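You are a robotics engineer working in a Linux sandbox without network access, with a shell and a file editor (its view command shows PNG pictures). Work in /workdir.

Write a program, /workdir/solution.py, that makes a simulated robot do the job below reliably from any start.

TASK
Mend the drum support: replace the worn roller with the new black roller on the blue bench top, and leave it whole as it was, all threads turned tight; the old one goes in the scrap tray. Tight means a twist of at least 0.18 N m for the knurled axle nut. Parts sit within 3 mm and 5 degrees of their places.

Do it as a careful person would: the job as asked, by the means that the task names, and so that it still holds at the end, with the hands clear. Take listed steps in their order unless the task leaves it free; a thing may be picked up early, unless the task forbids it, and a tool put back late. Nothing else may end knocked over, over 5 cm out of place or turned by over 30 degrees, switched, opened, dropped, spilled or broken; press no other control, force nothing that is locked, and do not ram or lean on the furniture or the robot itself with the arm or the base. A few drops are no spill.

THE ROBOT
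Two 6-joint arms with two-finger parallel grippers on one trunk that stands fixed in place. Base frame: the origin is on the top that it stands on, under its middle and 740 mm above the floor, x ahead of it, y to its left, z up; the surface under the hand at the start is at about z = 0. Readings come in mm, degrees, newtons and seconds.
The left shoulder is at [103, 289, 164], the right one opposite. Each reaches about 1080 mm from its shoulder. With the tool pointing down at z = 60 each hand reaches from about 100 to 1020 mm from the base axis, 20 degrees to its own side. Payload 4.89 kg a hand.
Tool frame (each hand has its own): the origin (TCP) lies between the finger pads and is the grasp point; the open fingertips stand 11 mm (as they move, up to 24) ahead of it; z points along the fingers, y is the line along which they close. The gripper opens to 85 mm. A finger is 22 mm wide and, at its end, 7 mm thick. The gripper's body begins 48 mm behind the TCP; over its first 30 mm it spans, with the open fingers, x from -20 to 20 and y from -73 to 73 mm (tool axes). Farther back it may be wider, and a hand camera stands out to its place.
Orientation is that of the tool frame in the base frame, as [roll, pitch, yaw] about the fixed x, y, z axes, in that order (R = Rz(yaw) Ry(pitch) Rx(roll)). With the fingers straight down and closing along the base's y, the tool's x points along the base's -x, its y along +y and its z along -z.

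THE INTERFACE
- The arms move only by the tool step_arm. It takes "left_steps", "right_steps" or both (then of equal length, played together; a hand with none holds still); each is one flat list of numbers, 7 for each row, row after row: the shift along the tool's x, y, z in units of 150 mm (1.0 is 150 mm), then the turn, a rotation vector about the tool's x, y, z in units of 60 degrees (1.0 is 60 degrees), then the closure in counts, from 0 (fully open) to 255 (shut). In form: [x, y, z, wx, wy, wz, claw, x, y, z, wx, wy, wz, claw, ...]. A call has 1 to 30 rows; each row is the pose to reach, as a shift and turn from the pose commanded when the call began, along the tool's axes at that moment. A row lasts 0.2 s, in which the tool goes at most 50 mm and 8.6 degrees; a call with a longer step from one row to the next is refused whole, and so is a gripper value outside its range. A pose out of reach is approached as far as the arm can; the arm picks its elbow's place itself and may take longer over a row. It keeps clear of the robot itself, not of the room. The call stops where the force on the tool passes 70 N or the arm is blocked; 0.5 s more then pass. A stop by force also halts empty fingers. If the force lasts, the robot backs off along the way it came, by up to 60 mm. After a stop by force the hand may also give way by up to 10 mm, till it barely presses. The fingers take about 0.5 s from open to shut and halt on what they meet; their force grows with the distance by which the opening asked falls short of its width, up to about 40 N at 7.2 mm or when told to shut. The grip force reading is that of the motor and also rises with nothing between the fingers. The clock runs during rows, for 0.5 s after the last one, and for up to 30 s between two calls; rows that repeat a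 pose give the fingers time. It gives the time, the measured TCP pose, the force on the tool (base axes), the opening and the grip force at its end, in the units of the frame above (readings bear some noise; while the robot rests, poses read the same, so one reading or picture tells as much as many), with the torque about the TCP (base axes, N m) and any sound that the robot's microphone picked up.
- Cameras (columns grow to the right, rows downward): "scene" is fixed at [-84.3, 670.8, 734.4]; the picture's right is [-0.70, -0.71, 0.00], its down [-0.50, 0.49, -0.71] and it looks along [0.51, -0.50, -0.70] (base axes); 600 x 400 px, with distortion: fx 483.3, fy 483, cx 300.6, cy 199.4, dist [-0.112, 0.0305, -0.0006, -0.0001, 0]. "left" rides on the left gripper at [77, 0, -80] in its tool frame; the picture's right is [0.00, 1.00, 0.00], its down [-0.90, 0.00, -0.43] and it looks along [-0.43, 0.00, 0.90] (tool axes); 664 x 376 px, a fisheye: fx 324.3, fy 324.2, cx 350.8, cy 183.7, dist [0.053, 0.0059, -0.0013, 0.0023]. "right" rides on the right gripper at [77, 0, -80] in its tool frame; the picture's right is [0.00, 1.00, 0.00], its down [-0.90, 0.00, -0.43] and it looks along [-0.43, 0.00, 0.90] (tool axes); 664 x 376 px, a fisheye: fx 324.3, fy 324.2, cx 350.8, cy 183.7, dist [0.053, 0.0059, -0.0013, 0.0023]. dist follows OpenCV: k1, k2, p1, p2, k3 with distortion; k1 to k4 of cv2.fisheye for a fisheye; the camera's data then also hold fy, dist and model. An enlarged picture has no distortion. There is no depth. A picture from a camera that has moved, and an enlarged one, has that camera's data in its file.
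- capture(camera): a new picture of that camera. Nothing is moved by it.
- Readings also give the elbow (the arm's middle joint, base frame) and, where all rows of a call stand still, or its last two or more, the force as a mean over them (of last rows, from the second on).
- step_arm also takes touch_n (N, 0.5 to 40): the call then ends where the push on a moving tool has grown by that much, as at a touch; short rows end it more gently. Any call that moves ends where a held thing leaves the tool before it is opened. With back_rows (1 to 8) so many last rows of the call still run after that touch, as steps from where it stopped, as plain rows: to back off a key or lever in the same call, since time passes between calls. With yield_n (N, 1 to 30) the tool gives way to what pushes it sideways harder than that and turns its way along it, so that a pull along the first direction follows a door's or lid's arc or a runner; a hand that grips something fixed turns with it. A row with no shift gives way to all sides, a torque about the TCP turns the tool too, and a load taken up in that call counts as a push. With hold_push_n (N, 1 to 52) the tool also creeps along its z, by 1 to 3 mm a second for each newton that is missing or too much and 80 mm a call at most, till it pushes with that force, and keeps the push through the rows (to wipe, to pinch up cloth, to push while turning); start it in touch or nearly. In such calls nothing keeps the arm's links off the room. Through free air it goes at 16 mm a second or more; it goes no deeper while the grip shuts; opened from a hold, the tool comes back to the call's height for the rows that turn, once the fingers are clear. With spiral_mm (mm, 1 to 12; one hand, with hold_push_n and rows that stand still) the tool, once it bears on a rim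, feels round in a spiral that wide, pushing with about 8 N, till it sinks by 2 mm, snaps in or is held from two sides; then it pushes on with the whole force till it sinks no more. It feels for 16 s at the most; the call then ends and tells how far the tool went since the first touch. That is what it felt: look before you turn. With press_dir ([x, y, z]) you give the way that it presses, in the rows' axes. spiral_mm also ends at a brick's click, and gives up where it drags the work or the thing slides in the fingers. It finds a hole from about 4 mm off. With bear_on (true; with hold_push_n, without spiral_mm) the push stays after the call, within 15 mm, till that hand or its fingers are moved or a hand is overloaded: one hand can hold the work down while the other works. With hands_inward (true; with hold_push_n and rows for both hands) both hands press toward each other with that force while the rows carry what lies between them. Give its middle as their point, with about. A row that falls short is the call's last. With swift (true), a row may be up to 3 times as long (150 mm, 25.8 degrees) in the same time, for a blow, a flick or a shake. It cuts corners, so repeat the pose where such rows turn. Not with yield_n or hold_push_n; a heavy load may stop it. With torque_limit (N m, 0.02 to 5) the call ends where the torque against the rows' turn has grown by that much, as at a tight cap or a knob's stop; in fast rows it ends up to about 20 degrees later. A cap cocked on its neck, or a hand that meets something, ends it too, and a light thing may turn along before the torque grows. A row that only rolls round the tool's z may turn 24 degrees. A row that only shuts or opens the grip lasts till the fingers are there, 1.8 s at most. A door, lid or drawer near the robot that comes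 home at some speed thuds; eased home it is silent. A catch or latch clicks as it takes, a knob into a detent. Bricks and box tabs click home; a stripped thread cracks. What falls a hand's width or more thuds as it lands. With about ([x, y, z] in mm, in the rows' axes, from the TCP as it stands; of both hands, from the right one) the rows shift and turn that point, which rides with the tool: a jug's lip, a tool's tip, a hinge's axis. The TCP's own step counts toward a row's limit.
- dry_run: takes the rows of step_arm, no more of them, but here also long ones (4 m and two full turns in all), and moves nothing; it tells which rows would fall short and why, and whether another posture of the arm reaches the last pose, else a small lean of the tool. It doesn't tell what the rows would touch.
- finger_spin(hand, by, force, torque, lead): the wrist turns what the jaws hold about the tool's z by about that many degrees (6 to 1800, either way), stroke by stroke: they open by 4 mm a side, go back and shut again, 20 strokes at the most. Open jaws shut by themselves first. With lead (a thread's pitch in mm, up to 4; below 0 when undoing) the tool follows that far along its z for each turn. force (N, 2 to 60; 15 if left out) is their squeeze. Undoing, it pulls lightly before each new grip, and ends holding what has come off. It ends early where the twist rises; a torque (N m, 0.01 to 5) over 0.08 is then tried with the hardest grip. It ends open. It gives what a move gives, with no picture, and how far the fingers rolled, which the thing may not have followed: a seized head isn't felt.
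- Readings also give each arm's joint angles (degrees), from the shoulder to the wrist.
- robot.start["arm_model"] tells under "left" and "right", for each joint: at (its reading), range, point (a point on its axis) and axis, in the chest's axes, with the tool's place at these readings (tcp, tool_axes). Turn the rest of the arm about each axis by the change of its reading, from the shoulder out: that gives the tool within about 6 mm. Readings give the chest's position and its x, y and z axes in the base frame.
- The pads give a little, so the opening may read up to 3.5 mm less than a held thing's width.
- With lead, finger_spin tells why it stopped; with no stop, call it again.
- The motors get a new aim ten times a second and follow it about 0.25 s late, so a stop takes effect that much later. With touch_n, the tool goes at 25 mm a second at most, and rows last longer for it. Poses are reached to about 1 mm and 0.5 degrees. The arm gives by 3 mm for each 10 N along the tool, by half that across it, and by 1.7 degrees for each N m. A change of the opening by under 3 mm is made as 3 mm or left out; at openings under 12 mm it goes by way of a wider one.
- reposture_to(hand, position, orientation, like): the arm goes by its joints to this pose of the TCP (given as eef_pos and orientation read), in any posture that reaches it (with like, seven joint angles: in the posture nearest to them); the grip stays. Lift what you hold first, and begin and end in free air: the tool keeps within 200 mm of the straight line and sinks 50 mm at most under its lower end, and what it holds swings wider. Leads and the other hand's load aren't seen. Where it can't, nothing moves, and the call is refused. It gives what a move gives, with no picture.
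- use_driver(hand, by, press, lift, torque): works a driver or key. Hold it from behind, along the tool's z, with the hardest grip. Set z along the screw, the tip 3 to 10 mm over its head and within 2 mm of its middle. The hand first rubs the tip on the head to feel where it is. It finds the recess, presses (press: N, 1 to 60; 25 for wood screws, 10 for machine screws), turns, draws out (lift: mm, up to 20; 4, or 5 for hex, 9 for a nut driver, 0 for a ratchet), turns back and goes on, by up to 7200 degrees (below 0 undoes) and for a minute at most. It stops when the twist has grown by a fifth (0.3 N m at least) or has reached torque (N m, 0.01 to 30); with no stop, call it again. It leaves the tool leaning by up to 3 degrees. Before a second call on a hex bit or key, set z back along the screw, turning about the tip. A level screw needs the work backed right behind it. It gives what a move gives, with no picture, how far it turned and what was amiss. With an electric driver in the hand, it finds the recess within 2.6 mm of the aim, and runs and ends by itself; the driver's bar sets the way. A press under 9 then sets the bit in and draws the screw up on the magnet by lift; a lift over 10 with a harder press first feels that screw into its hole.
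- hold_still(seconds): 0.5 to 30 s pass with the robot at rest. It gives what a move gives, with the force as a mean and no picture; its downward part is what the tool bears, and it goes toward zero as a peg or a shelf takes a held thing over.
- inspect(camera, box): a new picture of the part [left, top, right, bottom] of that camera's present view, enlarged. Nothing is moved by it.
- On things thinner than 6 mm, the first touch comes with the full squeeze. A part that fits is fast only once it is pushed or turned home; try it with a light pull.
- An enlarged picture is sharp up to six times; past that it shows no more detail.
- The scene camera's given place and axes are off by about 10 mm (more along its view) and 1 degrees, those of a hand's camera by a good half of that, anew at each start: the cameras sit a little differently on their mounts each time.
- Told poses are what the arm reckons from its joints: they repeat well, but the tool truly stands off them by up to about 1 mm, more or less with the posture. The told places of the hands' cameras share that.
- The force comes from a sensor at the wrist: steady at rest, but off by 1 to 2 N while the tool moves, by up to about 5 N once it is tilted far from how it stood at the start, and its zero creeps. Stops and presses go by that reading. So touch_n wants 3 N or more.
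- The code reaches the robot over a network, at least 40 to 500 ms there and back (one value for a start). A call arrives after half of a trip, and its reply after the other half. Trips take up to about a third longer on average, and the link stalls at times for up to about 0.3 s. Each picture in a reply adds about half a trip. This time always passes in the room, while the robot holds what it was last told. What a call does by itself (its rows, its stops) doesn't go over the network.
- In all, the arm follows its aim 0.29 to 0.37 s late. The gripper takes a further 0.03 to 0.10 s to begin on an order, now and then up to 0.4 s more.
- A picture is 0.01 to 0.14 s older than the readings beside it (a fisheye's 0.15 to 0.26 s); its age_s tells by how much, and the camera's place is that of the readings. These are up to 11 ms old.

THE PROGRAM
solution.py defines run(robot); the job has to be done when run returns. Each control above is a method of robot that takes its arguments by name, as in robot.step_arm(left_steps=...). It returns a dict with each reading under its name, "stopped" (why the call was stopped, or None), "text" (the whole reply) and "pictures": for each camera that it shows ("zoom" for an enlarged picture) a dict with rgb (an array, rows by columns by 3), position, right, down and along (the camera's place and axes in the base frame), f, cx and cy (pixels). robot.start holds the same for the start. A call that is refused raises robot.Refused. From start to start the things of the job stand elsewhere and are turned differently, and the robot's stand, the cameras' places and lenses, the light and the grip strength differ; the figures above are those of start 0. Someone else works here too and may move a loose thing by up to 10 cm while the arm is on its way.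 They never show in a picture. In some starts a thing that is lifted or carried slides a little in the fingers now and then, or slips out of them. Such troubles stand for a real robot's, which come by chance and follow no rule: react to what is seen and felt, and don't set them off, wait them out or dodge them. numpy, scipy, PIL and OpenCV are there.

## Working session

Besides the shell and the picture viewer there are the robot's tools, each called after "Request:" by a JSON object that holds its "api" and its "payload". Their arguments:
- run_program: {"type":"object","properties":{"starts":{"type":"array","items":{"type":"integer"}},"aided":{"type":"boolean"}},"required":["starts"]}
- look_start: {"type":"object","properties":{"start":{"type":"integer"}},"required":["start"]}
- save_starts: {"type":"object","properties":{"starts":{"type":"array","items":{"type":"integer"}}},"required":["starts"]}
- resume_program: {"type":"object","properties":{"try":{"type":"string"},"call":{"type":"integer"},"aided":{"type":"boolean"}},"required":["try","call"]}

Start 0 reads:
time: 0.0
left_eef_pos: [444.1, 405.8, 361.0]
left_orientation: [179.9, 0.2, -179.9]
left_ft_force: [0.0, 0.0, 0.0]
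left_wrist_torque: [0.0, 0.0, 0.0]
left_finger_gap: 85.1
left_grasp_force: 0.2
left_joint angles: [-18.3, -17.9, 0.0, 102.9, 85.2, 90.0, -18.2]
left_elbow: [-61.9, 372.0, 568.1]
right_eef_pos: [549.0, -114.6, 342.9]
right_orientation: [-180.0, 0.0, -180.0]
right_ft_force: [0.0, 0.0, 0.0]
right_wrist_torque: [0.0, 0.0, 0.0]
right_finger_gap: 85.1
right_grasp_force: 0.0
right_joint angles: [18.5, 9.3, 0.0, 80.4, 89.7, 90.0, 18.6]
right_elbow: [123.1, -391.1, 583.1]
chest position: [-0.0, 0.2, 164.1]
chest axes: [[1.0, 0.0, 0.0], [0.0, 1.0, 0.0], [0.0, 0.0, 1.0]]
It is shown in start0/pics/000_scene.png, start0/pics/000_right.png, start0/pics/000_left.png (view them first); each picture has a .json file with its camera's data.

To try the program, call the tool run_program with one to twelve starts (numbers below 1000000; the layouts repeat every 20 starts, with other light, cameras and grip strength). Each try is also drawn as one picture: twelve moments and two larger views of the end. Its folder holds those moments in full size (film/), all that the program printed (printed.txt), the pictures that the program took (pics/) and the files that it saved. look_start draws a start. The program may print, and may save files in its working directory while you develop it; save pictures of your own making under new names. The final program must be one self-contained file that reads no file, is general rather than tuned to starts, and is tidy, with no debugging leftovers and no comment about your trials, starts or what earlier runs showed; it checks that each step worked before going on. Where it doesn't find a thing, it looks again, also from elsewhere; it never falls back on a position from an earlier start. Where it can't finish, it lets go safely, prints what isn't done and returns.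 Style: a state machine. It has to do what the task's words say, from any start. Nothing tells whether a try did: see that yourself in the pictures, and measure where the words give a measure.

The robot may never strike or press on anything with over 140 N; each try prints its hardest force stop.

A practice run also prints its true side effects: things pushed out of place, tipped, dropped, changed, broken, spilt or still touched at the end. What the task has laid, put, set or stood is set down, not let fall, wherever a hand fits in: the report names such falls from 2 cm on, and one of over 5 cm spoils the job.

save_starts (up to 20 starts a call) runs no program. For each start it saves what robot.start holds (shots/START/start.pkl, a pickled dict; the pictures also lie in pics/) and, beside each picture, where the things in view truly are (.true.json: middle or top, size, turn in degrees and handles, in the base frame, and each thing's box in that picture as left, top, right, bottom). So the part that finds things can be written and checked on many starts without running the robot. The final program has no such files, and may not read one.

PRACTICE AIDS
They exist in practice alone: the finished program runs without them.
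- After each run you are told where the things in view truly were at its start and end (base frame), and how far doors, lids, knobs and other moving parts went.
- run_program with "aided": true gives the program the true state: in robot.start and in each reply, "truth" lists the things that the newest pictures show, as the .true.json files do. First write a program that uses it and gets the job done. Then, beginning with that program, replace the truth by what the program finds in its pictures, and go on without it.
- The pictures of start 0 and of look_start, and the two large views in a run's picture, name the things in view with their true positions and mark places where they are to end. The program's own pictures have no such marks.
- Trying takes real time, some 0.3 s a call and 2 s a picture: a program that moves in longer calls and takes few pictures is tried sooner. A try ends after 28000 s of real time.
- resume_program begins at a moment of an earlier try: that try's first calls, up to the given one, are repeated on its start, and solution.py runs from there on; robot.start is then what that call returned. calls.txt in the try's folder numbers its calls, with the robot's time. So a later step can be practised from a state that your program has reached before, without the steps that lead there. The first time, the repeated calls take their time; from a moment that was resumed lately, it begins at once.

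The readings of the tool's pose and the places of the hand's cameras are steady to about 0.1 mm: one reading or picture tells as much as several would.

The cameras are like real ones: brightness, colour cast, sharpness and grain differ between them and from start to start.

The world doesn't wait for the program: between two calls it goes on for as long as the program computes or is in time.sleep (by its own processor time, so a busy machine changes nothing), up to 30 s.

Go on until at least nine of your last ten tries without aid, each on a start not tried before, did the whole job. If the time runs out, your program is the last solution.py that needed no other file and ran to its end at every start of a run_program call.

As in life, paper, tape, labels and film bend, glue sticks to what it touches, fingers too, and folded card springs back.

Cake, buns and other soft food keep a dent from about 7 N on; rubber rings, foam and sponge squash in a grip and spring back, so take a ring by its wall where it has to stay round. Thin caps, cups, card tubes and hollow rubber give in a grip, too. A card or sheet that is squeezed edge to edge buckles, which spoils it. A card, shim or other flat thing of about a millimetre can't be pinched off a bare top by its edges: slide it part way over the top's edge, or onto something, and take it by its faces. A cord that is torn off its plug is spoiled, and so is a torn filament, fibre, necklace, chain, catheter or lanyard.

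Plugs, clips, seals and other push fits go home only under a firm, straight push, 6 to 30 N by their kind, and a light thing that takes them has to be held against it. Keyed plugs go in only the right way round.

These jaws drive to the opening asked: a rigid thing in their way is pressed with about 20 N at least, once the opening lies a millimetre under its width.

```bash
cd /workdir; ls -laR . | head -50; cat start0/pics/*.json; nproc; free -g; python3 -c "import cv2, numpy, scipy; print(cv2.__version__, numpy.__version__, scipy.__version__)"
```

```text
.:
total 16
drwxr-xr-x  4 agent agent 4096 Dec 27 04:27 .
drwxr-xr-x 22 root  root  4096 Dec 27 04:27 ..
drwxr-xr-x  2 agent agent 4096 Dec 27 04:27 pics
drwxr-xr-x  3 agent agent 4096 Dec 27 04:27 start0

./pics:
total 8
drwxr-xr-x 2 agent agent 4096 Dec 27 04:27 .
drwxr-xr-x 4 agent agent 4096 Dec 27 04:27 ..

./start0:
total 12
drwxr-xr-x 3 agent agent 4096 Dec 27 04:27 .
drwxr-xr-x 4 agent agent 4096 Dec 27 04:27 ..
drwxr-xr-x 2 agent agent 4096 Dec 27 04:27 pics

./start0/pics:
total 1004
drwxr-xr-x 2 agent agent   4096 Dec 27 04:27 .
drwxr-xr-x 3 agent agent   4096 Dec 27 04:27 ..
-rw-r--r-- 1 agent agent    263 Jan  1  1970 000_left.json
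-rw-r--r-- 1 agent agent 351498 Jan  1  1970 000_left.png
-rw-r--r-- 1 agent agent    268 Jan  1  1970 000_right.json
-rw-r--r-- 1 agent agent 308257 Jan  1  1970 000_right.png
-rw-r--r-- 1 agent agent    274 Jan  1  1970 000_scene.json
-rw-r--r-- 1 agent agent 343325 Jan  1  1970 000_scene.png
{"position": [367.5, 405.0, 441.3], "right": [-0.003, 1.0, 0.001], "down": [0.901, 0.0024, 0.4338], "along": [0.4338, 0.0022, -0.901], "f": 324.3, "cx": 350.8, "cy": 183.7, "fy": 324.2, "dist": [0.053, 0.0059, -0.0013, 0.0023], "model": "fisheye", "age_s": 0.238}{"position": [472.2, -114.0, 423.7], "right": [-0.0006, 1.0, 0.0003], "down": [0.9026, 0.0005, 0.4305], "along": [0.4305, 0.0004, -0.9026], "f": 324.3, "cx": 350.8, "cy": 183.7, "fy": 324.2, "dist": [0.053, 0.0059, -0.0013, 0.0023], "model": "fisheye", "age_s": 0.188}{"position": [-84.3, 670.8, 734.4], "right": [-0.7002, -0.7139, 0.0], "down": [-0.5004, 0.4908, -0.7132], "along": [0.5092, -0.4994, -0.701], "f": 483.3, "cx": 300.6, "cy": 199.4, "fy": 483.0, "dist": [-0.112, 0.0305, -0.0006, -0.0001, 0], "model": "radial", "age_s": 0.033}2
               total        used        free      shared  buff/cache   available
Mem:               3           0           3           0           0           3
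Swap:              0           0           0
4.12.0 2.3.5 1.16.1
```

View /workdir/start0/pics/000_scene.png

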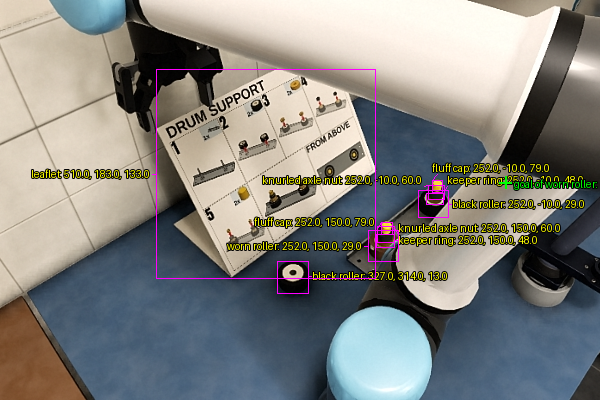

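View /workdir/start0/pics/000_right.png

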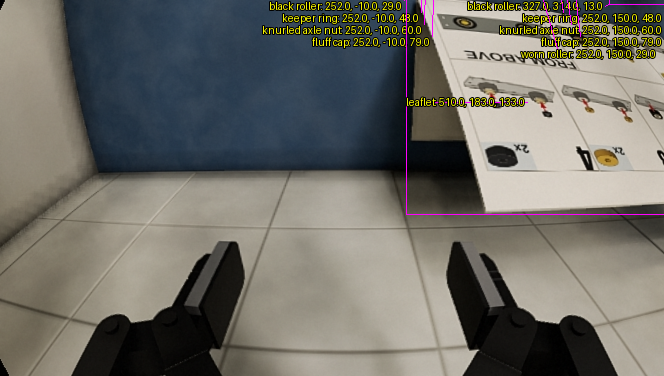

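View /workdir/start0/pics/000_left.png

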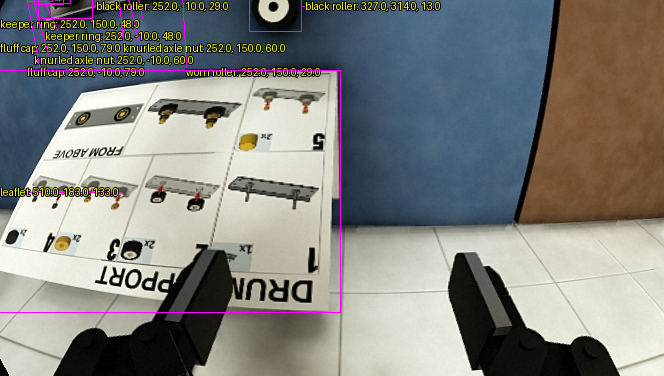

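Request:
{"api": "save_starts", "payload": {"starts": [0,1,2,3,4,5,6,7,8,9,10,11,12,13,14,15,16,17,18,19]}}

```text
shots/0: start.pkl, pics/000_scene.true.json, pics/000_right.true.json, pics/000_left.true.json
shots/1: start.pkl, pics/000_scene.true.json, pics/000_right.true.json, pics/000_left.true.json
shots/2: start.pkl, pics/000_scene.true.json, pics/000_right.true.json, pics/000_left.true.json
shots/3: start.pkl, pics/000_scene.true.json, pics/000_right.true.json, pics/000_left.true.json
shots/4: start.pkl, pics/000_scene.true.json, pics/000_right.true.json, pics/000_left.true.json
shots/5: start.pkl, pics/000_scene.true.json, pics/000_right.true.json, pics/000_left.true.json
shots/6: start.pkl, pics/000_scene.true.json, pics/000_right.true.json, pics/000_left.true.json
shots/7: start.pkl, pics/000_scene.true.json, pics/000_right.true.json, pics/000_left.true.json
shots/8: start.pkl, pics/000_scene.true.json, pics/000_right.true.json, pics/000_left.true.json
shots/9: start.pkl, pics/000_scene.true.json, pics/000_right.true.json, pics/000_left.true.json
shots/10: start.pkl, pics/000_scene.true.json, pics/000_right.true.json, pics/000_left.true.json
shots/11: start.pkl, pics/000_scene.true.json, pics/000_right.true.json, pics/000_left.true.json
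shots/12: start.pkl, pics/000_scene.true.json, pics/000_right.true.json, pics/000_left.true.json
shots/13: start.pkl, pics/000_scene.true.json, pics/000_right.true.json, pics/000_left.true.json
shots/14: start.pkl, pics/000_scene.true.json, pics/000_right.true.json, pics/000_left.true.json
shots/15: start.pkl, pics/000_scene.true.json, pics/000_right.true.json, pics/000_left.true.json
shots/16: start.pkl, pics/000_scene.true.json, pics/000_right.true.json, pics/000_left.true.json
shots/17: start.pkl, pics/000_scene.true.json, pics/000_right.true.json, pics/000_left.true.json
shots/18: start.pkl, pics/000_scene.true.json, pics/000_right.true.json, pics/000_left.true.json
shots/19: start.pkl, pics/000_scene.true.json, pics/000_right.true.json, pics/000_left.true.json
```

```bash
cd /workdir; ls -R shots/0; for f in shots/0/pics/*.true.json; do echo $f; cat $f; echo; done; python3 -c "
import pickle
s=pickle.load(open('shots/0/start.pkl','rb'))
for k,v in s.items():
    if k=='pictures':
        for c,p in v.items(): print(c,{a:(b if a!='rgb' else b.shape) for a,b in p.items()})
    else: print(k,':',v)
"
```

```text
shots/0:
pics
start.pkl

shots/0/pics:
000_left.json
000_left.png
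000_left.true.json
000_right.json
000_right.png
000_right.true.json
000_scene.json
000_scene.png
000_scene.true.json
shots/0/pics/000_left.true.json
{"time_s": 0.0, "things": [{"name": "black roller", "centre": [327.0, 314.0, 13.0], "size": [56.0, 56.0, 26.0], "yaw": -157.0, "tilt": 0, "foot_top_z": [0.0, 26.0], "box": [249, -17, 301, 31]}, {"name": "keeper ring", "centre": [252.0, 150.0, 48.0], "size": [32.0, 32.0, 9.0], "yaw": -90.0, "tilt": 0, "foot_top_z": [44.0, 53.0], "box": [134, -55, 161, -22]}, {"name": "black roller", "centre": [252.0, -10.0, 29.0], "size": [56.0, 56.0, 26.0], "yaw": -90.0, "tilt": 0, "foot_top_z": [16.0, 42.0], "box": [38, -43, 92, 18]}, {"name": "keeper ring", "centre": [252.0, -10.0, 48.0], "size": [32.0, 32.0, 9.0], "yaw": -90.0, "tilt": 0, "foot_top_z": [44.0, 53.0], "box": [45, -30, 70, 3]}, {"name": "knurled axle nut", "centre": [252.0, 150.0, 60.0], "size": [30.0, 30.0, 15.0], "yaw": -90.0, "tilt": 0, "foot_top_z": [52.0, 67.0], "box": [123, -57, 155, -22]}, {"name": "fluff cap", "centre": [252.0, 150.0, 79.0], "size": [18.0, 18.0, 17.0], "yaw": -90.0, "tilt": 0, "foot_top_z": [71.0, 88.0], "box": [116, -54, 143, -29]}, {"name": "knurled axle nut", "centre": [252.0, -10.0, 60.0], "size": [30.0, 30.0, 15.0], "yaw": -90.0, "tilt": 0, "foot_top_z": [52.0, 67.0], "box": [34, -30, 63, 4]}, {"name": "fluff cap", "centre": [252.0, -10.0, 79.0], "size": [18.0, 18.0, 17.0], "yaw": -90.0, "tilt": 0, "foot_top_z": [71.0, 88.0], "box": [27, -26, 52, 1]}, {"name": "worn roller", "centre": [252.0, 150.0, 29.0], "size": [56.0, 56.0, 26.0], "yaw": -90.0, "tilt": 0, "foot_top_z": [16.0, 42.0], "box": [125, -67, 182, -7]}, {"name": "drum scrap", "top": [158.0, -222.0, 4.0], "size": [134.0, 104.0], "yaw": -60.0}, {"name": "leaflet", "centre": [510.0, 183.0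, 133.0], "size": [420.0, 193.0, 265.0], "yaw": -89.0, "tilt": 0, "foot_top_z": [0.0, 265.0], "box": [-12, 70, 340, 312]}]}
shots/0/pics/000_right.true.json
{"time_s": 0.0, "things": [{"name": "black roller", "centre": [327.0, 314.0, 13.0], "size": [56.0, 56.0, 26.0], "yaw": -157.0, "tilt": 0, "foot_top_z": [0.0, 26.0], "box": [609, -58, 666, 4]}, {"name": "keeper ring", "centre": [252.0, 150.0, 48.0], "size": [32.0, 32.0, 9.0], "yaw": -90.0, "tilt": 0, "foot_top_z": [44.0, 53.0], "box": [546, -132, 580, -96]}, {"name": "black roller", "centre": [252.0, -10.0, 29.0], "size": [56.0, 56.0, 26.0], "yaw": -90.0, "tilt": 0, "foot_top_z": [16.0, 42.0], "box": [408, -162, 471, -104]}, {"name": "keeper ring", "centre": [252.0, -10.0, 48.0], "size": [32.0, 32.0, 9.0], "yaw": -90.0, "tilt": 0, "foot_top_z": [44.0, 53.0], "box": [425, -152, 460, -124]}, {"name": "knurled axle nut", "centre": [252.0, 150.0, 60.0], "size": [30.0, 30.0, 15.0], "yaw": -90.0, "tilt": 0, "foot_top_z": [52.0, 67.0], "box": [551, -137, 592, -98]}, {"name": "fluff cap", "centre": [252.0, 150.0, 79.0], "size": [18.0, 18.0, 17.0], "yaw": -90.0, "tilt": 0, "foot_top_z": [71.0, 88.0], "box": [563, -138, 598, -106]}, {"name": "knurled axle nut", "centre": [252.0, -10.0, 60.0], "size": [30.0, 30.0, 15.0], "yaw": -90.0, "tilt": 0, "foot_top_z": [52.0, 67.0], "box": [428, -161, 464, -130]}, {"name": "fluff cap", "centre": [252.0, -10.0, 79.0], "size": [18.0, 18.0, 17.0], "yaw": -90.0, "tilt": 0, "foot_top_z": [71.0, 88.0], "box": [436, -165, 463, -140]}, {"name": "worn roller", "centre": [252.0, 150.0, 29.0], "size": [56.0, 56.0, 26.0], "yaw": -90.0, "tilt": 0, "foot_top_z": [16.0, 42.0], "box": [521, -143, 593, -75]}, {"name": "drum scrap", "top": [158.0, -222.0, 4.0], "size": [134.0, 104.0], "yaw": -60.0}, {"name":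 "leaflet", "centre": [510.0, 183.0, 133.0], "size": [420.0, 193.0, 265.0], "yaw": -89.0, "tilt": 0, "foot_top_z": [0.0, 265.0], "box": [406, -8, 748, 214]}]}
shots/0/pics/000_scene.true.json
{"time_s": 0.0, "things": [{"name": "black roller", "centre": [327.0, 314.0, 13.0], "size": [56.0, 56.0, 26.0], "yaw": -157.0, "tilt": 0, "foot_top_z": [0.0, 26.0], "box": [277, 261, 308, 293]}, {"name": "keeper ring", "centre": [252.0, 150.0, 48.0], "size": [32.0, 32.0, 9.0], "yaw": -90.0, "tilt": 0, "foot_top_z": [44.0, 53.0], "box": [376, 234, 394, 247]}, {"name": "black roller", "centre": [252.0, -10.0, 29.0], "size": [56.0, 56.0, 26.0], "yaw": -90.0, "tilt": 0, "foot_top_z": [16.0, 42.0], "box": [418, 190, 448, 217]}, {"name": "keeper ring", "centre": [252.0, -10.0, 48.0], "size": [32.0, 32.0, 9.0], "yaw": -90.0, "tilt": 0, "foot_top_z": [44.0, 53.0], "box": [426, 193, 443, 204]}, {"name": "knurled axle nut", "centre": [252.0, 150.0, 60.0], "size": [30.0, 30.0, 15.0], "yaw": -90.0, "tilt": 0, "foot_top_z": [52.0, 67.0], "box": [377, 226, 394, 242]}, {"name": "fluff cap", "centre": [252.0, 150.0, 79.0], "size": [18.0, 18.0, 17.0], "yaw": -90.0, "tilt": 0, "foot_top_z": [71.0, 88.0], "box": [381, 222, 392, 234]}, {"name": "knurled axle nut", "centre": [252.0, -10.0, 60.0], "size": [30.0, 30.0, 15.0], "yaw": -90.0, "tilt": 0, "foot_top_z": [52.0, 67.0], "box": [428, 185, 444, 199]}, {"name": "fluff cap", "centre": [252.0, -10.0, 79.0], "size": [18.0, 18.0, 17.0], "yaw": -90.0, "tilt": 0, "foot_top_z": [71.0, 88.0], "box": [432, 180, 442, 192]}, {"name": "worn roller", "centre": [252.0, 150.0, 29.0], "size": [56.0, 56.0, 26.0], "yaw": -90.0, "tilt": 0, "foot_top_z": [16.0, 42.0], "box": [368, 230, 398, 261]}, {"name": "drum scrap", "top": [158.0, -222.0, 4.0], "size": [134.0, 104.0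], "yaw": -60.0}, {"name": "leaflet", "centre": [510.0, 183.0, 133.0], "size": [420.0, 193.0, 265.0], "yaw": -89.0, "tilt": 0, "foot_top_z": [0.0, 265.0], "box": [156, 69, 375, 278]}]}
stopped : None
text : time: 0.0
left_eef_pos: [444.1, 405.8, 361.0]
left_orientation: [179.9, 0.2, -179.9]
left_ft_force: [0.0, 0.0, 0.0]
left_wrist_torque: [0.0, 0.0, 0.0]
left_finger_gap: 85.1
left_grasp_force: 0.2
left_joint angles: [-18.3, -17.9, 0.0, 102.9, 85.2, 90.0, -18.2]
left_elbow: [-61.9, 372.0, 568.1]
right_eef_pos: [549.0, -114.6, 342.9]
right_orientation: [-180.0, 0.0, -180.0]
right_ft_force: [0.0, 0.0, 0.0]
right_wrist_torque: [0.0, 0.0, 0.0]
right_finger_gap: 85.1
right_grasp_force: 0.0
right_joint angles: [18.5, 9.3, 0.0, 80.4, 89.7, 90.0, 18.6]
right_elbow: [123.1, -391.1, 583.1]
chest position: [-0.0, 0.2, 164.1]
chest axes: [[1.0, 0.0, 0.0], [0.0, 1.0, 0.0], [0.0, 0.0, 1.0]]
time : 0.0
left_eef_pos : [444.1, 405.8, 361.0]
left_orientation : [179.9, 0.2, -179.9]
left_ft_force : [0.0, 0.0, 0.0]
left_wrist_torque : [0.0, 0.0, 0.0]
left_finger_gap : 85.1
left_grasp_force : 0.2
left_joint angles : [-18.3, -17.9, 0.0, 102.9, 85.2, 90.0, -18.2]
left_elbow : [-61.9, 372.0, 568.1]
right_eef_pos : [549.0, -114.6, 342.9]
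right_orientation : [-180.0, 0.0, -180.0]
right_ft_force : [0.0, 0.0, 0.0]
right_wrist_torque : [0.0, 0.0, 0.0]
right_finger_gap : 85.1
right_grasp_force : 0.0
right_joint angles : [18.5, 9.3, 0.0, 80.4, 89.7, 90.0, 18.6]
right_elbow : [123.1, -391.1, 583.1]
chest position : [-0.0, 0.2, 164.1]
chest axes : [[1.0, 0.0, 0.0], [0.0, 1.0, 0.0], [0.0, 0.0, 1.0]]
scene {'position': array([-84.3, 670.8, 734.4]), 'right': array([-0.7002, -0.7139,  0.    ]), 'down': array([-0.5004,  0.4908, -0.7132]), 'along': array([ 0.5092, -0.4994, -0.701 ]), 'f': 483.3, 'cx': 300.6, 'cy': 199.4, 'fy': 483.0, 'dist': array([-1.12e-01,  3.05e-02, -6.00e-04, -1.00e-04,  0.00e+00]), 'model': 'radial', 'age_s': 0.033, 'rgb': (400, 600, 3)}
right {'position': array([ 472.2, -114. ,  423.7]), 'right': array([-6.e-04,  1.e+00,  3.e-04]), 'down': array([9.026e-01, 5.000e-04, 4.305e-01]), 'along': array([ 4.305e-01,  4.000e-04, -9.026e-01]), 'f': 324.3, 'cx': 350.8, 'cy': 183.7, 'fy': 324.2, 'dist': array([ 0.053 ,  0.0059, -0.0013,  0.0023]), 'model': 'fisheye', 'age_s': 0.188, 'rgb': (376, 664, 3)}
left {'position': array([367.5, 405. , 441.3]), 'right': array([-0.003,  1.   ,  0.001]), 'down': array([0.901 , 0.0024, 0.4338]), 'along': array([ 0.4338,  0.0022, -0.901 ]), 'f': 324.3, 'cx': 350.8, 'cy': 183.7, 'fy': 324.2, 'dist': array([ 0.053 ,  0.0059, -0.0013,  0.0023]), 'model': 'fisheye', 'age_s': 0.238, 'rgb': (376, 664, 3)}
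arm_model : {'left': {'at': [-18.27, -17.92, 0.0, 102.89, 85.15, 90.01, -18.17], 'range': [[-170.0, 170.0], [-95.0, 112.0], [0.0, 0.0], [2.0, 164.0], [-66.0, 273.0], [-170.0, 170.0], [-175.0, 175.0]], 'point': [[60.0, 420.0, 0.0], [103.3, 289.0, 0.0], [103.3, 289.0, 0.0], [-62.0, 372.4, 404.4], [308.8, 494.8, 438.8], [348.6, 374.2, 438.8], [443.9, 405.6, 339.1]], 'axis': [[0.0, 0.0, -1.0], [-0.3135, 0.9496, 0.0], [0.0, 0.0, 0.0], [-0.3135, 0.9496, 0.0], [0.3135, -0.9496, 0.0], [0.9496, 0.3135, 0.0032], [-0.003, -0.0012, 1.0]], 'slides': [False, False, False, False, False, False, False], 'tcp': [444.3, 405.8, 197.1], 'tool_axes': [[-1.0, -0.0016, -0.003], [-0.0016, 1.0, 0.0011], [0.003, 0.0012, -1.0]]}, 'right': {'at': [18.54, 9.33, 0.0, 80.44, 89.73, 89.97, 18.58], 'range': [[-170.0, 170.0], [-95.0, 112.0], [0.0, 0.0], [2.0, 164.0], [-66.0, 273.0], [-170.0, 170.0], [-175.0, 175.0]], 'point': [[60.0, -420.0, 0.0], [16.1, -289.2, 0.0], [16.1, -289.2, 0.0], [123.1, -391.5, 419.4], [494.7, -266.8, 421.0], [454.3, -146.4, 421.0], [549.1, -114.6, 321.0]], 'axis': [[0.0, 0.0, 1.0], [-0.318, 0.9481, 0.0], [0.0, 0.0, 0.0], [-0.318, 0.9481, 0.0], [0.318, -0.9481, 0.0], [-0.9481, -0.318, 0.0006], [-0.0008, 0.0003, -1.0]], 'slides': [False, False, False, False, False, False, False], 'tcp': [549.0, -114.5, 178.9], 'tool_axes': [[-1.0, 0.0007, 0.0008], [0.0007, 1.0, 0.0003], [-0.0008, 0.0003, -1.0]]}}
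```

```bash
cd /workdir; mkdir -p tmp; python3 -c "
import pickle, numpy as np, cv2
for part in range(2):
    ims=[]
    for i in range(part*10,part*10+10):
        s=pickle.load(open(f'shots/{i}/start.pkl','rb'))
        im=s['pictures']['scene']['rgb'][:,:,::-1].copy()
        cv2.putText(im,str(i),(5,25),0,1,(0,0,255),2)
        ims.append(im)
    ims+= [np.zeros_like(im)]*2
    cv2.imwrite(f'tmp/scenes{part}.png',np.vstack([np.hstack(ims[r*3:r*3+3]) for r in range(4)]))
"
```

```text
(no output)
```

View /workdir/tmp/scenes0.png

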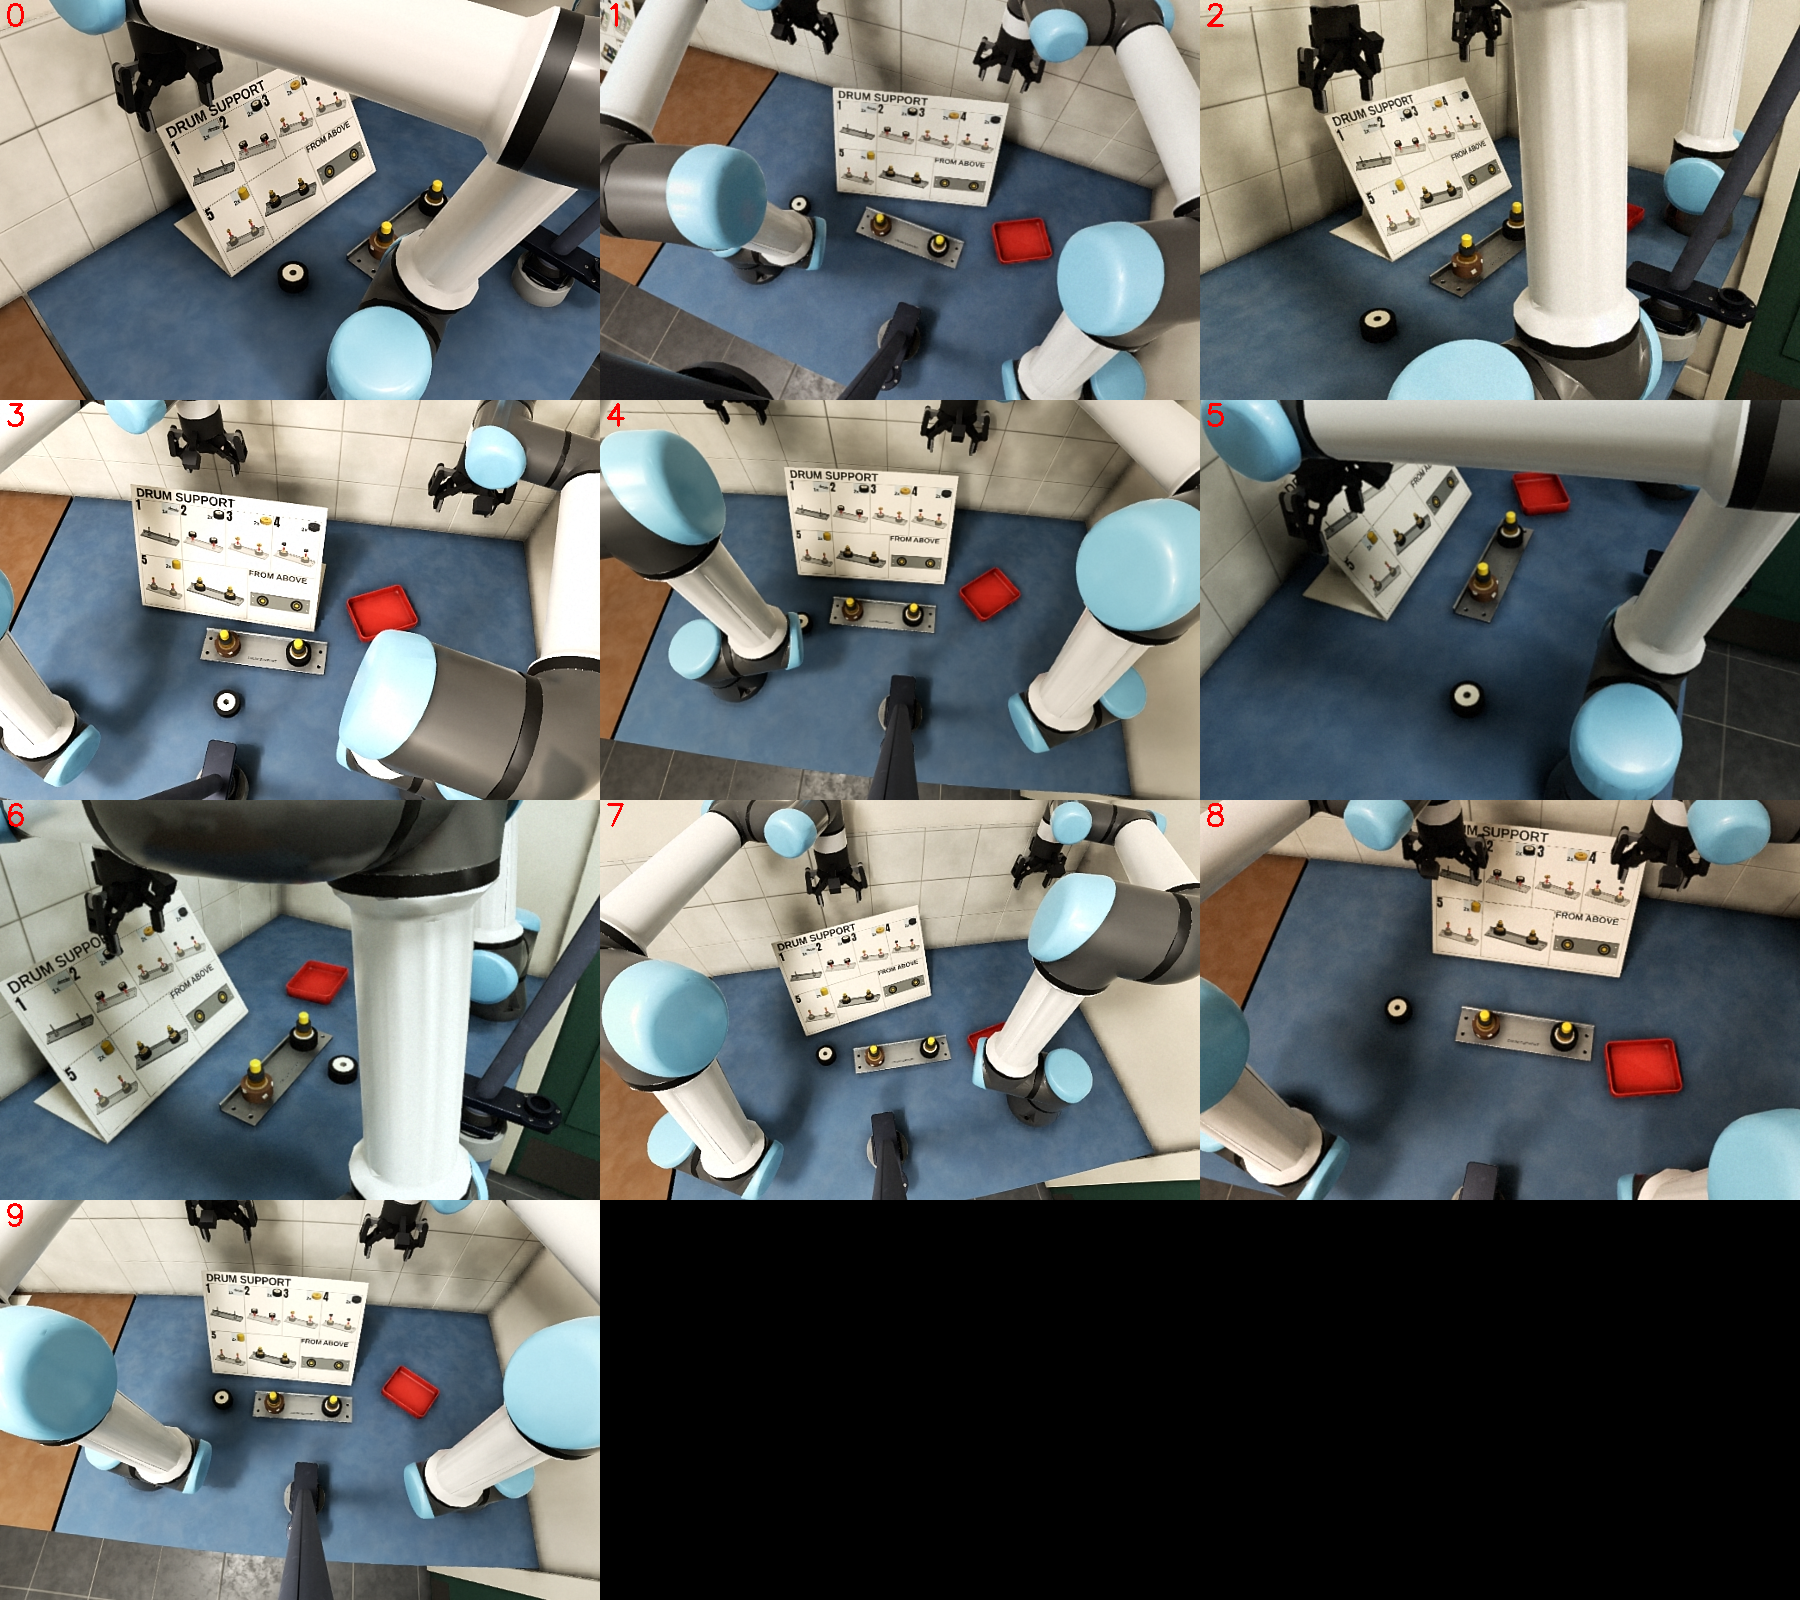

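View /workdir/tmp/scenes1.png

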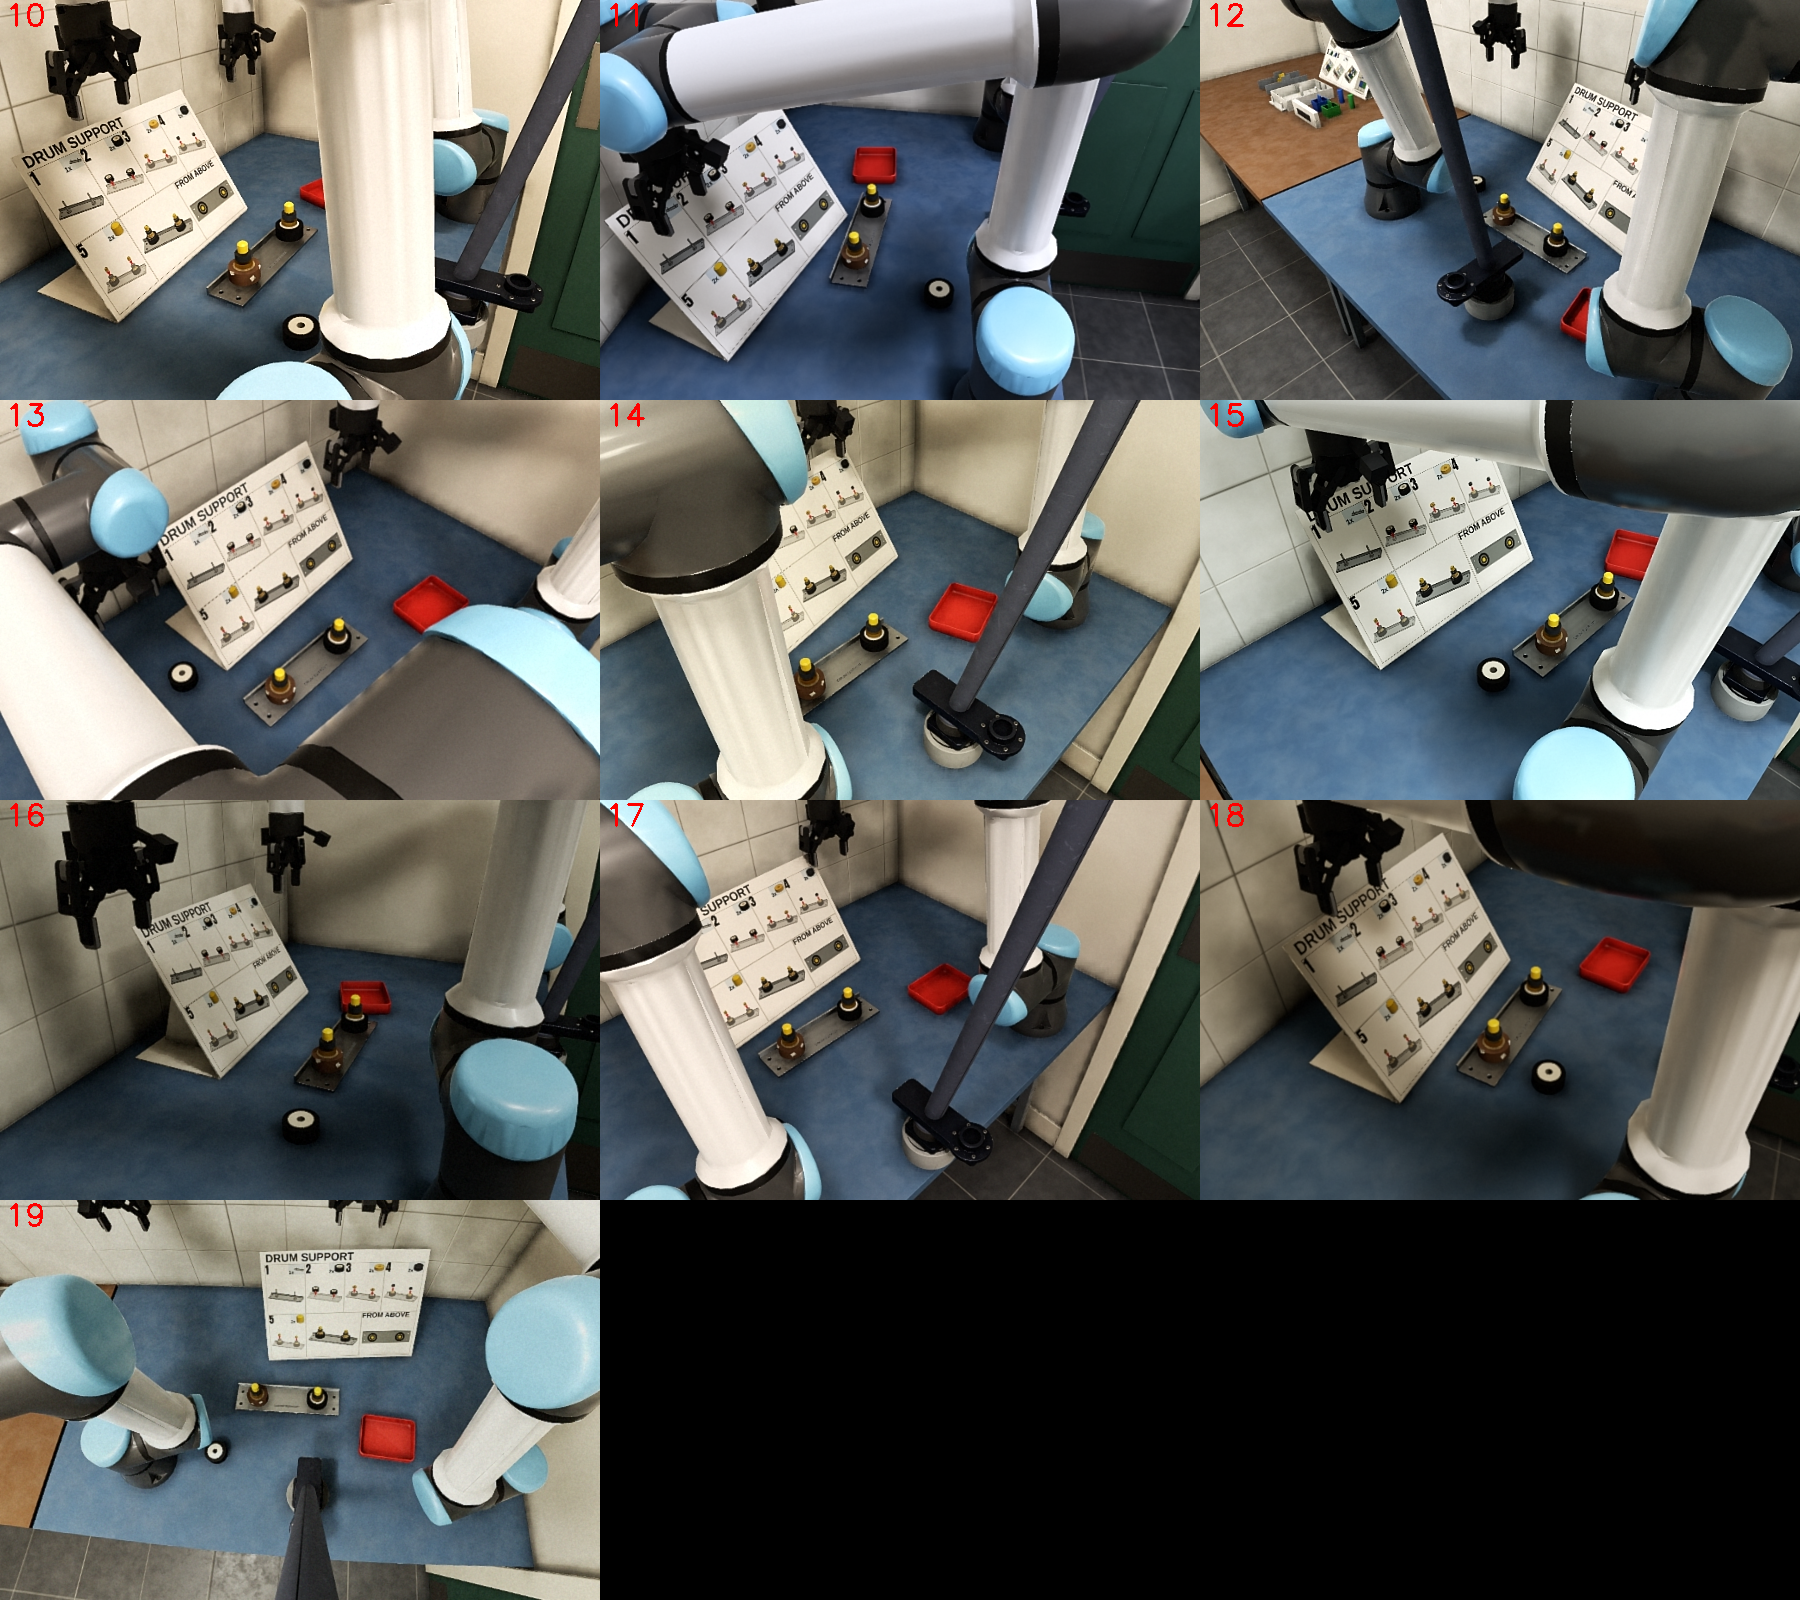

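```bash
cd /workdir; python3 -c "
import pickle, json
for i in range(20):
    s=pickle.load(open(f'shots/{i}/start.pkl','rb'))
    t=json.load(open(f'shots/{i}/pics/000_scene.true.json'))['things']
    print(i,'L',s['left_eef_pos'],'R',s['right_eef_pos'],'cam',s['pictures']['scene']['position'], 'chest', s['chest position'])
    print('    ', '; '.join(f\"{x['name']} {[int(v) for v in x.get('centre',x.get('top'))]} {x['yaw']:.0f}\" for x in t if 'roller' in x['name'] or x['name'] in ('drum scrap','leaflet') or x['name'] not in ('keeper ring','knurled axle nut','fluff cap')))
    print('    ', sorted(set((x['name'],tuple(x['size']),tuple(x.get('foot_top_z',[]))) for x in t if x['name']!='leaflet')) if i<3 else len(t))
"
```

```text
0 L [444.1, 405.8, 361.0] R [549.0, -114.6, 342.9] cam [-84.3 670.8 734.4] chest [-0.0, 0.2, 164.1]
     black roller [327, 314, 13] -157; black roller [252, -10, 29] -90; worn roller [252, 150, 29] -90; drum scrap [158, -222, 4] -60; leaflet [510, 183, 133] -89
     [('black roller', (56.0, 56.0, 26.0), (0.0, 26.0)), ('black roller', (56.0, 56.0, 26.0), (16.0, 42.0)), ('drum scrap', (134.0, 104.0), ()), ('fluff cap', (18.0, 18.0, 17.0), (71.0, 88.0)), ('keeper ring', (32.0, 32.0, 9.0), (44.0, 53.0)), ('knurled axle nut', (30.0, 30.0, 15.0), (52.0, 67.0)), ('worn roller', (56.0, 56.0, 26.0), (16.0, 42.0))]
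1 L [488.1, 407.0, 353.1] R [560.4, -29.6, 331.1] cam [-60.  -33.6 986.1] chest [-0.1, -0.1, 164.1]
     black roller [228, 384, 13] -165; black roller [252, -10, 29] -90; worn roller [252, 150, 29] -90; drum scrap [349, -211, 4] -62; leaflet [456, 131, 133] -75; scrap tray [349, -211, 14] -62
     [('black roller', (56.0, 56.0, 26.0), (0.0, 26.0)), ('black roller', (56.0, 56.0, 26.0), (16.0, 42.0)), ('drum scrap', (134.0, 104.0), ()), ('fluff cap', (18.0, 18.0, 17.0), (71.0, 88.0)), ('keeper ring', (32.0, 32.0, 9.0), (44.0, 53.0)), ('knurled axle nut', (30.0, 30.0, 15.0), (52.0, 67.0)), ('scrap tray', (140.0, 110.0, 28.0), (0.0, 28.0)), ('worn roller', (56.0, 56.0, 26.0), (16.0, 42.0))]
2 L [546.6, 125.7, 316.1] R [556.0, -247.8, 340.5] cam [-118.9  612.2  517.2] chest [-0.1, 0.1, 163.9]
     black roller [370, 249, 13] 89; black roller [352, -110, 29] -90; worn roller [352, 50, 29] -90; drum scrap [226, -297, 4] -94; leaflet [596, -108, 133] -89; drum support bracket [354, -30, 40] -90
     [('black roller', (56.0, 56.0, 26.0), (0.0, 26.0)), ('black roller', (56.0, 56.0, 26.0), (16.0, 42.0)), ('drum scrap', (134.0, 104.0), ()), ('drum support bracket', (280.0, 74.0, 79.0), (0.0, 80.0)), ('fluff cap', (18.0, 18.0, 17.0), (71.0, 88.0)), ('keeper ring', (32.0, 32.0, 9.0), (44.0, 53.0)), ('knurled axle nut', (30.0, 30.0, 15.0), (52.0, 67.0)), ('worn roller', (56.0, 56.0, 26.0), (16.0, 42.0))]
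3 L [552.5, 95.3, 314.0] R [507.6, -394.2, 322.7] cam [ -97.1 -172.4  977.4] chest [0.1, -0.2, 164.1]
     black roller [172, 27, 13] 10; black roller [302, -110, 29] -90; worn roller [302, 50, 29] -90; drum scrap [433, -287, 4] -64; leaflet [473, 71, 133] -92; scrap tray [433, -287, 14] -64; drum support bracket [304, -30, 40] -90
     13
4 L [587.2, 434.4, 338.0] R [557.5, -63.7, 312.1] cam [-92.1   7.2 829.4] chest [-0.0, 0.1, 163.9]
     black roller [208, 282, 13] 150; black roller [252, -10, 29] -90; worn roller [252, 150, 29] -90; drum scrap [343, -217, 4] -51; leaflet [459, 121, 133] -89; scrap tray [343, -217, 14] -51; drum support bracket [254, 70, 40] -90
     13
5 L [483.2, 285.3, 289.4] R [543.4, -138.3, 312.5] cam [120.4 676.8 680.4] chest [0.3, 0.1, 163.9]
     black roller [295, 327, 13] -31; black roller [352, -60, 29] -90; worn roller [352, 100, 29] -90; drum scrap [340, -250, 4] -60; leaflet [595, 7, 133] -90; scrap tray [340, -250, 14] -60; drum support bracket [354, 20, 40] -90
     13
6 L [545.5, 130.7, 286.7] R [632.4, -312.1, 322.2] cam [-51.9 600.2 620.6] chest [-0.2, -0.0, 164.0]
     black roller [251, -32, 13] -117; black roller [352, -60, 29] -90; worn roller [352, 100, 29] -90; drum scrap [442, -280, 4] -83; leaflet [609, 108, 133] -87; drum support bracket [354, 20, 40] -90; scrap tray [442, -280, 14] -83
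     13
7 L [560.1, 36.7, 339.4] R [588.2, -516.6, 310.9] cam [-82.9 -13.2 838.3] chest [0.1, -0.0, 164.1]
     black roller [283, 141, 13] 24; black roller [252, -160, 29] -90; worn roller [252, 0, 29] -90; drum scrap [235, -360, 4] -78; leaflet [498, 16, 133] -78
     11
8 L [542.5, 143.6, 258.8] R [522.2, -205.0, 330.7] cam [-10.9 -56.5 918.2] chest [-0.0, -0.0, 164.0]
     black roller [363, 242, 13] -100; black roller [352, -110, 29] -90; worn roller [352, 50, 29] -90; drum scrap [316, -273, 4] -78; leaflet [615, -6, 133] -90; drum support bracket [354, -30, 40] -90; scrap tray [316, -273, 14] -78
     13
9 L [518.3, 215.0, 354.2] R [538.3, -160.4, 312.8] cam [-93.    4.2 828.4] chest [0.2, -0.2, 164.0]
     black roller [260, 253, 13] 59; black roller [252, -60, 29] -90; worn roller [252, 100, 29] -90; drum scrap [321, -291, 4] -125; leaflet [439, 89, 133] -92; scrap tray [321, -291, 14] -125
     12
10 L [546.5, 126.7, 323.3] R [641.8, -391.3, 255.3] cam [-60.7 605.9 523.5] chest [0.1, 0.1, 164.0]
     black roller [201, 124, 13] 75; black roller [352, -110, 29] -90; worn roller [352, 50, 29] -90; drum scrap [355, -335, 4] -107; leaflet [584, 33, 133] -86; scrap tray [355, -335, 14] -107; drum support bracket [354, -30, 40] -90
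     13
11 L [547.1, 335.7, 275.5] R [552.7, -97.3, 322.8] cam [165.7 758.6 663.3] chest [-0.1, -0.0, 163.9]
     black roller [177, 206, 13] 68; black roller [352, -10, 29] -90; worn roller [352, 150, 29] -90; drum scrap [386, -199, 4] -81; leaflet [554, 183, 133] -104; scrap tray [386, -199, 14] -81; drum support bracket [354, 70, 40] -90
     13
12 L [421.5, 370.0, 314.4] R [472.7, -49.4, 296.8] cam [-396.9 -409.   653.6] chest [0.2, 0.1, 164.2]
     black roller [266, 319, 13] -52; black roller [202, -10, 29] -90; worn roller [202, 150, 29] -90; drum scrap [104, -205, 4] -80; leaflet [437, 16, 133] -104; drum support bracket [204, 70, 40] -90
     12
13 L [493.9, 265.1, 287.0] R [501.6, -251.0, 263.4] cam [ 12.6 404.6 813. ] chest [-0.1, 0.1, 163.8]
     black roller [512, 208, 13] 39; black roller [352, -60, 29] -90; worn roller [352, 100, 29] -90; drum scrap [272, -282, 4] -95; leaflet [579, -67, 133] -86; scrap tray [272, -282, 14] -95; drum support bracket [354, 20, 40] -90
     13
14 L [521.5, 207.7, 333.9] R [528.7, -187.2, 274.8] cam [-270.3  392.   707.6] chest [0.0, 0.1, 163.8]
     black roller [393, 227, 13] -32; black roller [252, -60, 29] -90; worn roller [252, 100, 29] -90; drum scrap [183, -255, 4] -71; leaflet [490, -90, 133] -79; drum support bracket [254, 20, 40] -90; scrap tray [183, -255, 14] -71
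     13
15 L [527.7, 356.7, 289.0] R [548.5, -114.8, 255.2] cam [-38.5 627.2 675.9] chest [0.1, -0.0, 163.8]
     black roller [328, 270, 13] 74; black roller [302, -10, 29] -90; worn roller [302, 150, 29] -90; drum scrap [343, -185, 4] -66; leaflet [584, 193, 133] -87; scrap tray [343, -185, 14] -66; drum support bracket [304, 70, 40] -90
     13
16 L [533.9, 413.0, 317.6] R [548.6, -117.1, 280.3] cam [ 96.6 856.4 471.9] chest [0.1, -0.0, 164.0]
     black roller [328, 322, 13] 2; black roller [352, -10, 29] -90; worn roller [352, 150, 29] -90; drum scrap [379, -173, 4] -68; leaflet [616, 38, 133] -89; scrap tray [379, -173, 14] -68; drum support bracket [354, 70, 40] -90
     13
17 L [651.5, 238.4, 299.9] R [611.3, -282.2, 257.8] cam [-278.3  342.4  751.4] chest [0.2, -0.0, 163.9]
     black roller [208, 195, 13] 101; black roller [352, -110, 29] -90; worn roller [352, 50, 29] -90; drum scrap [262, -327, 4] -90; leaflet [570, -51, 133] -83; scrap tray [262, -327, 14] -90; drum support bracket [354, -30, 40] -90
     13
18 L [535.5, 168.8, 308.9] R [532.2, -177.0, 338.8] cam [ 78.5 584.8 637. ] chest [-0.0, -0.0, 164.0]
     black roller [246, 104, 13] 105; black roller [352, -60, 29] -90; worn roller [352, 100, 29] -90; drum scrap [248, -243, 4] -95; leaflet [541, 57, 133] -87; drum support bracket [354, 20, 40] -90; scrap tray [248, -243, 14] -95
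     13
19 L [505.2, 441.2, 357.2] R [555.6, -81.7, 342.5] cam [-95.1   5.  826.8] chest [0.1, -0.1, 164.1]
     black roller [92, 241, 13] 144; black roller [252, -10, 29] -90; worn roller [252, 150, 29] -90; drum scrap [157, -197, 4] -95; leaflet [494, -64, 133] -84
     11
```

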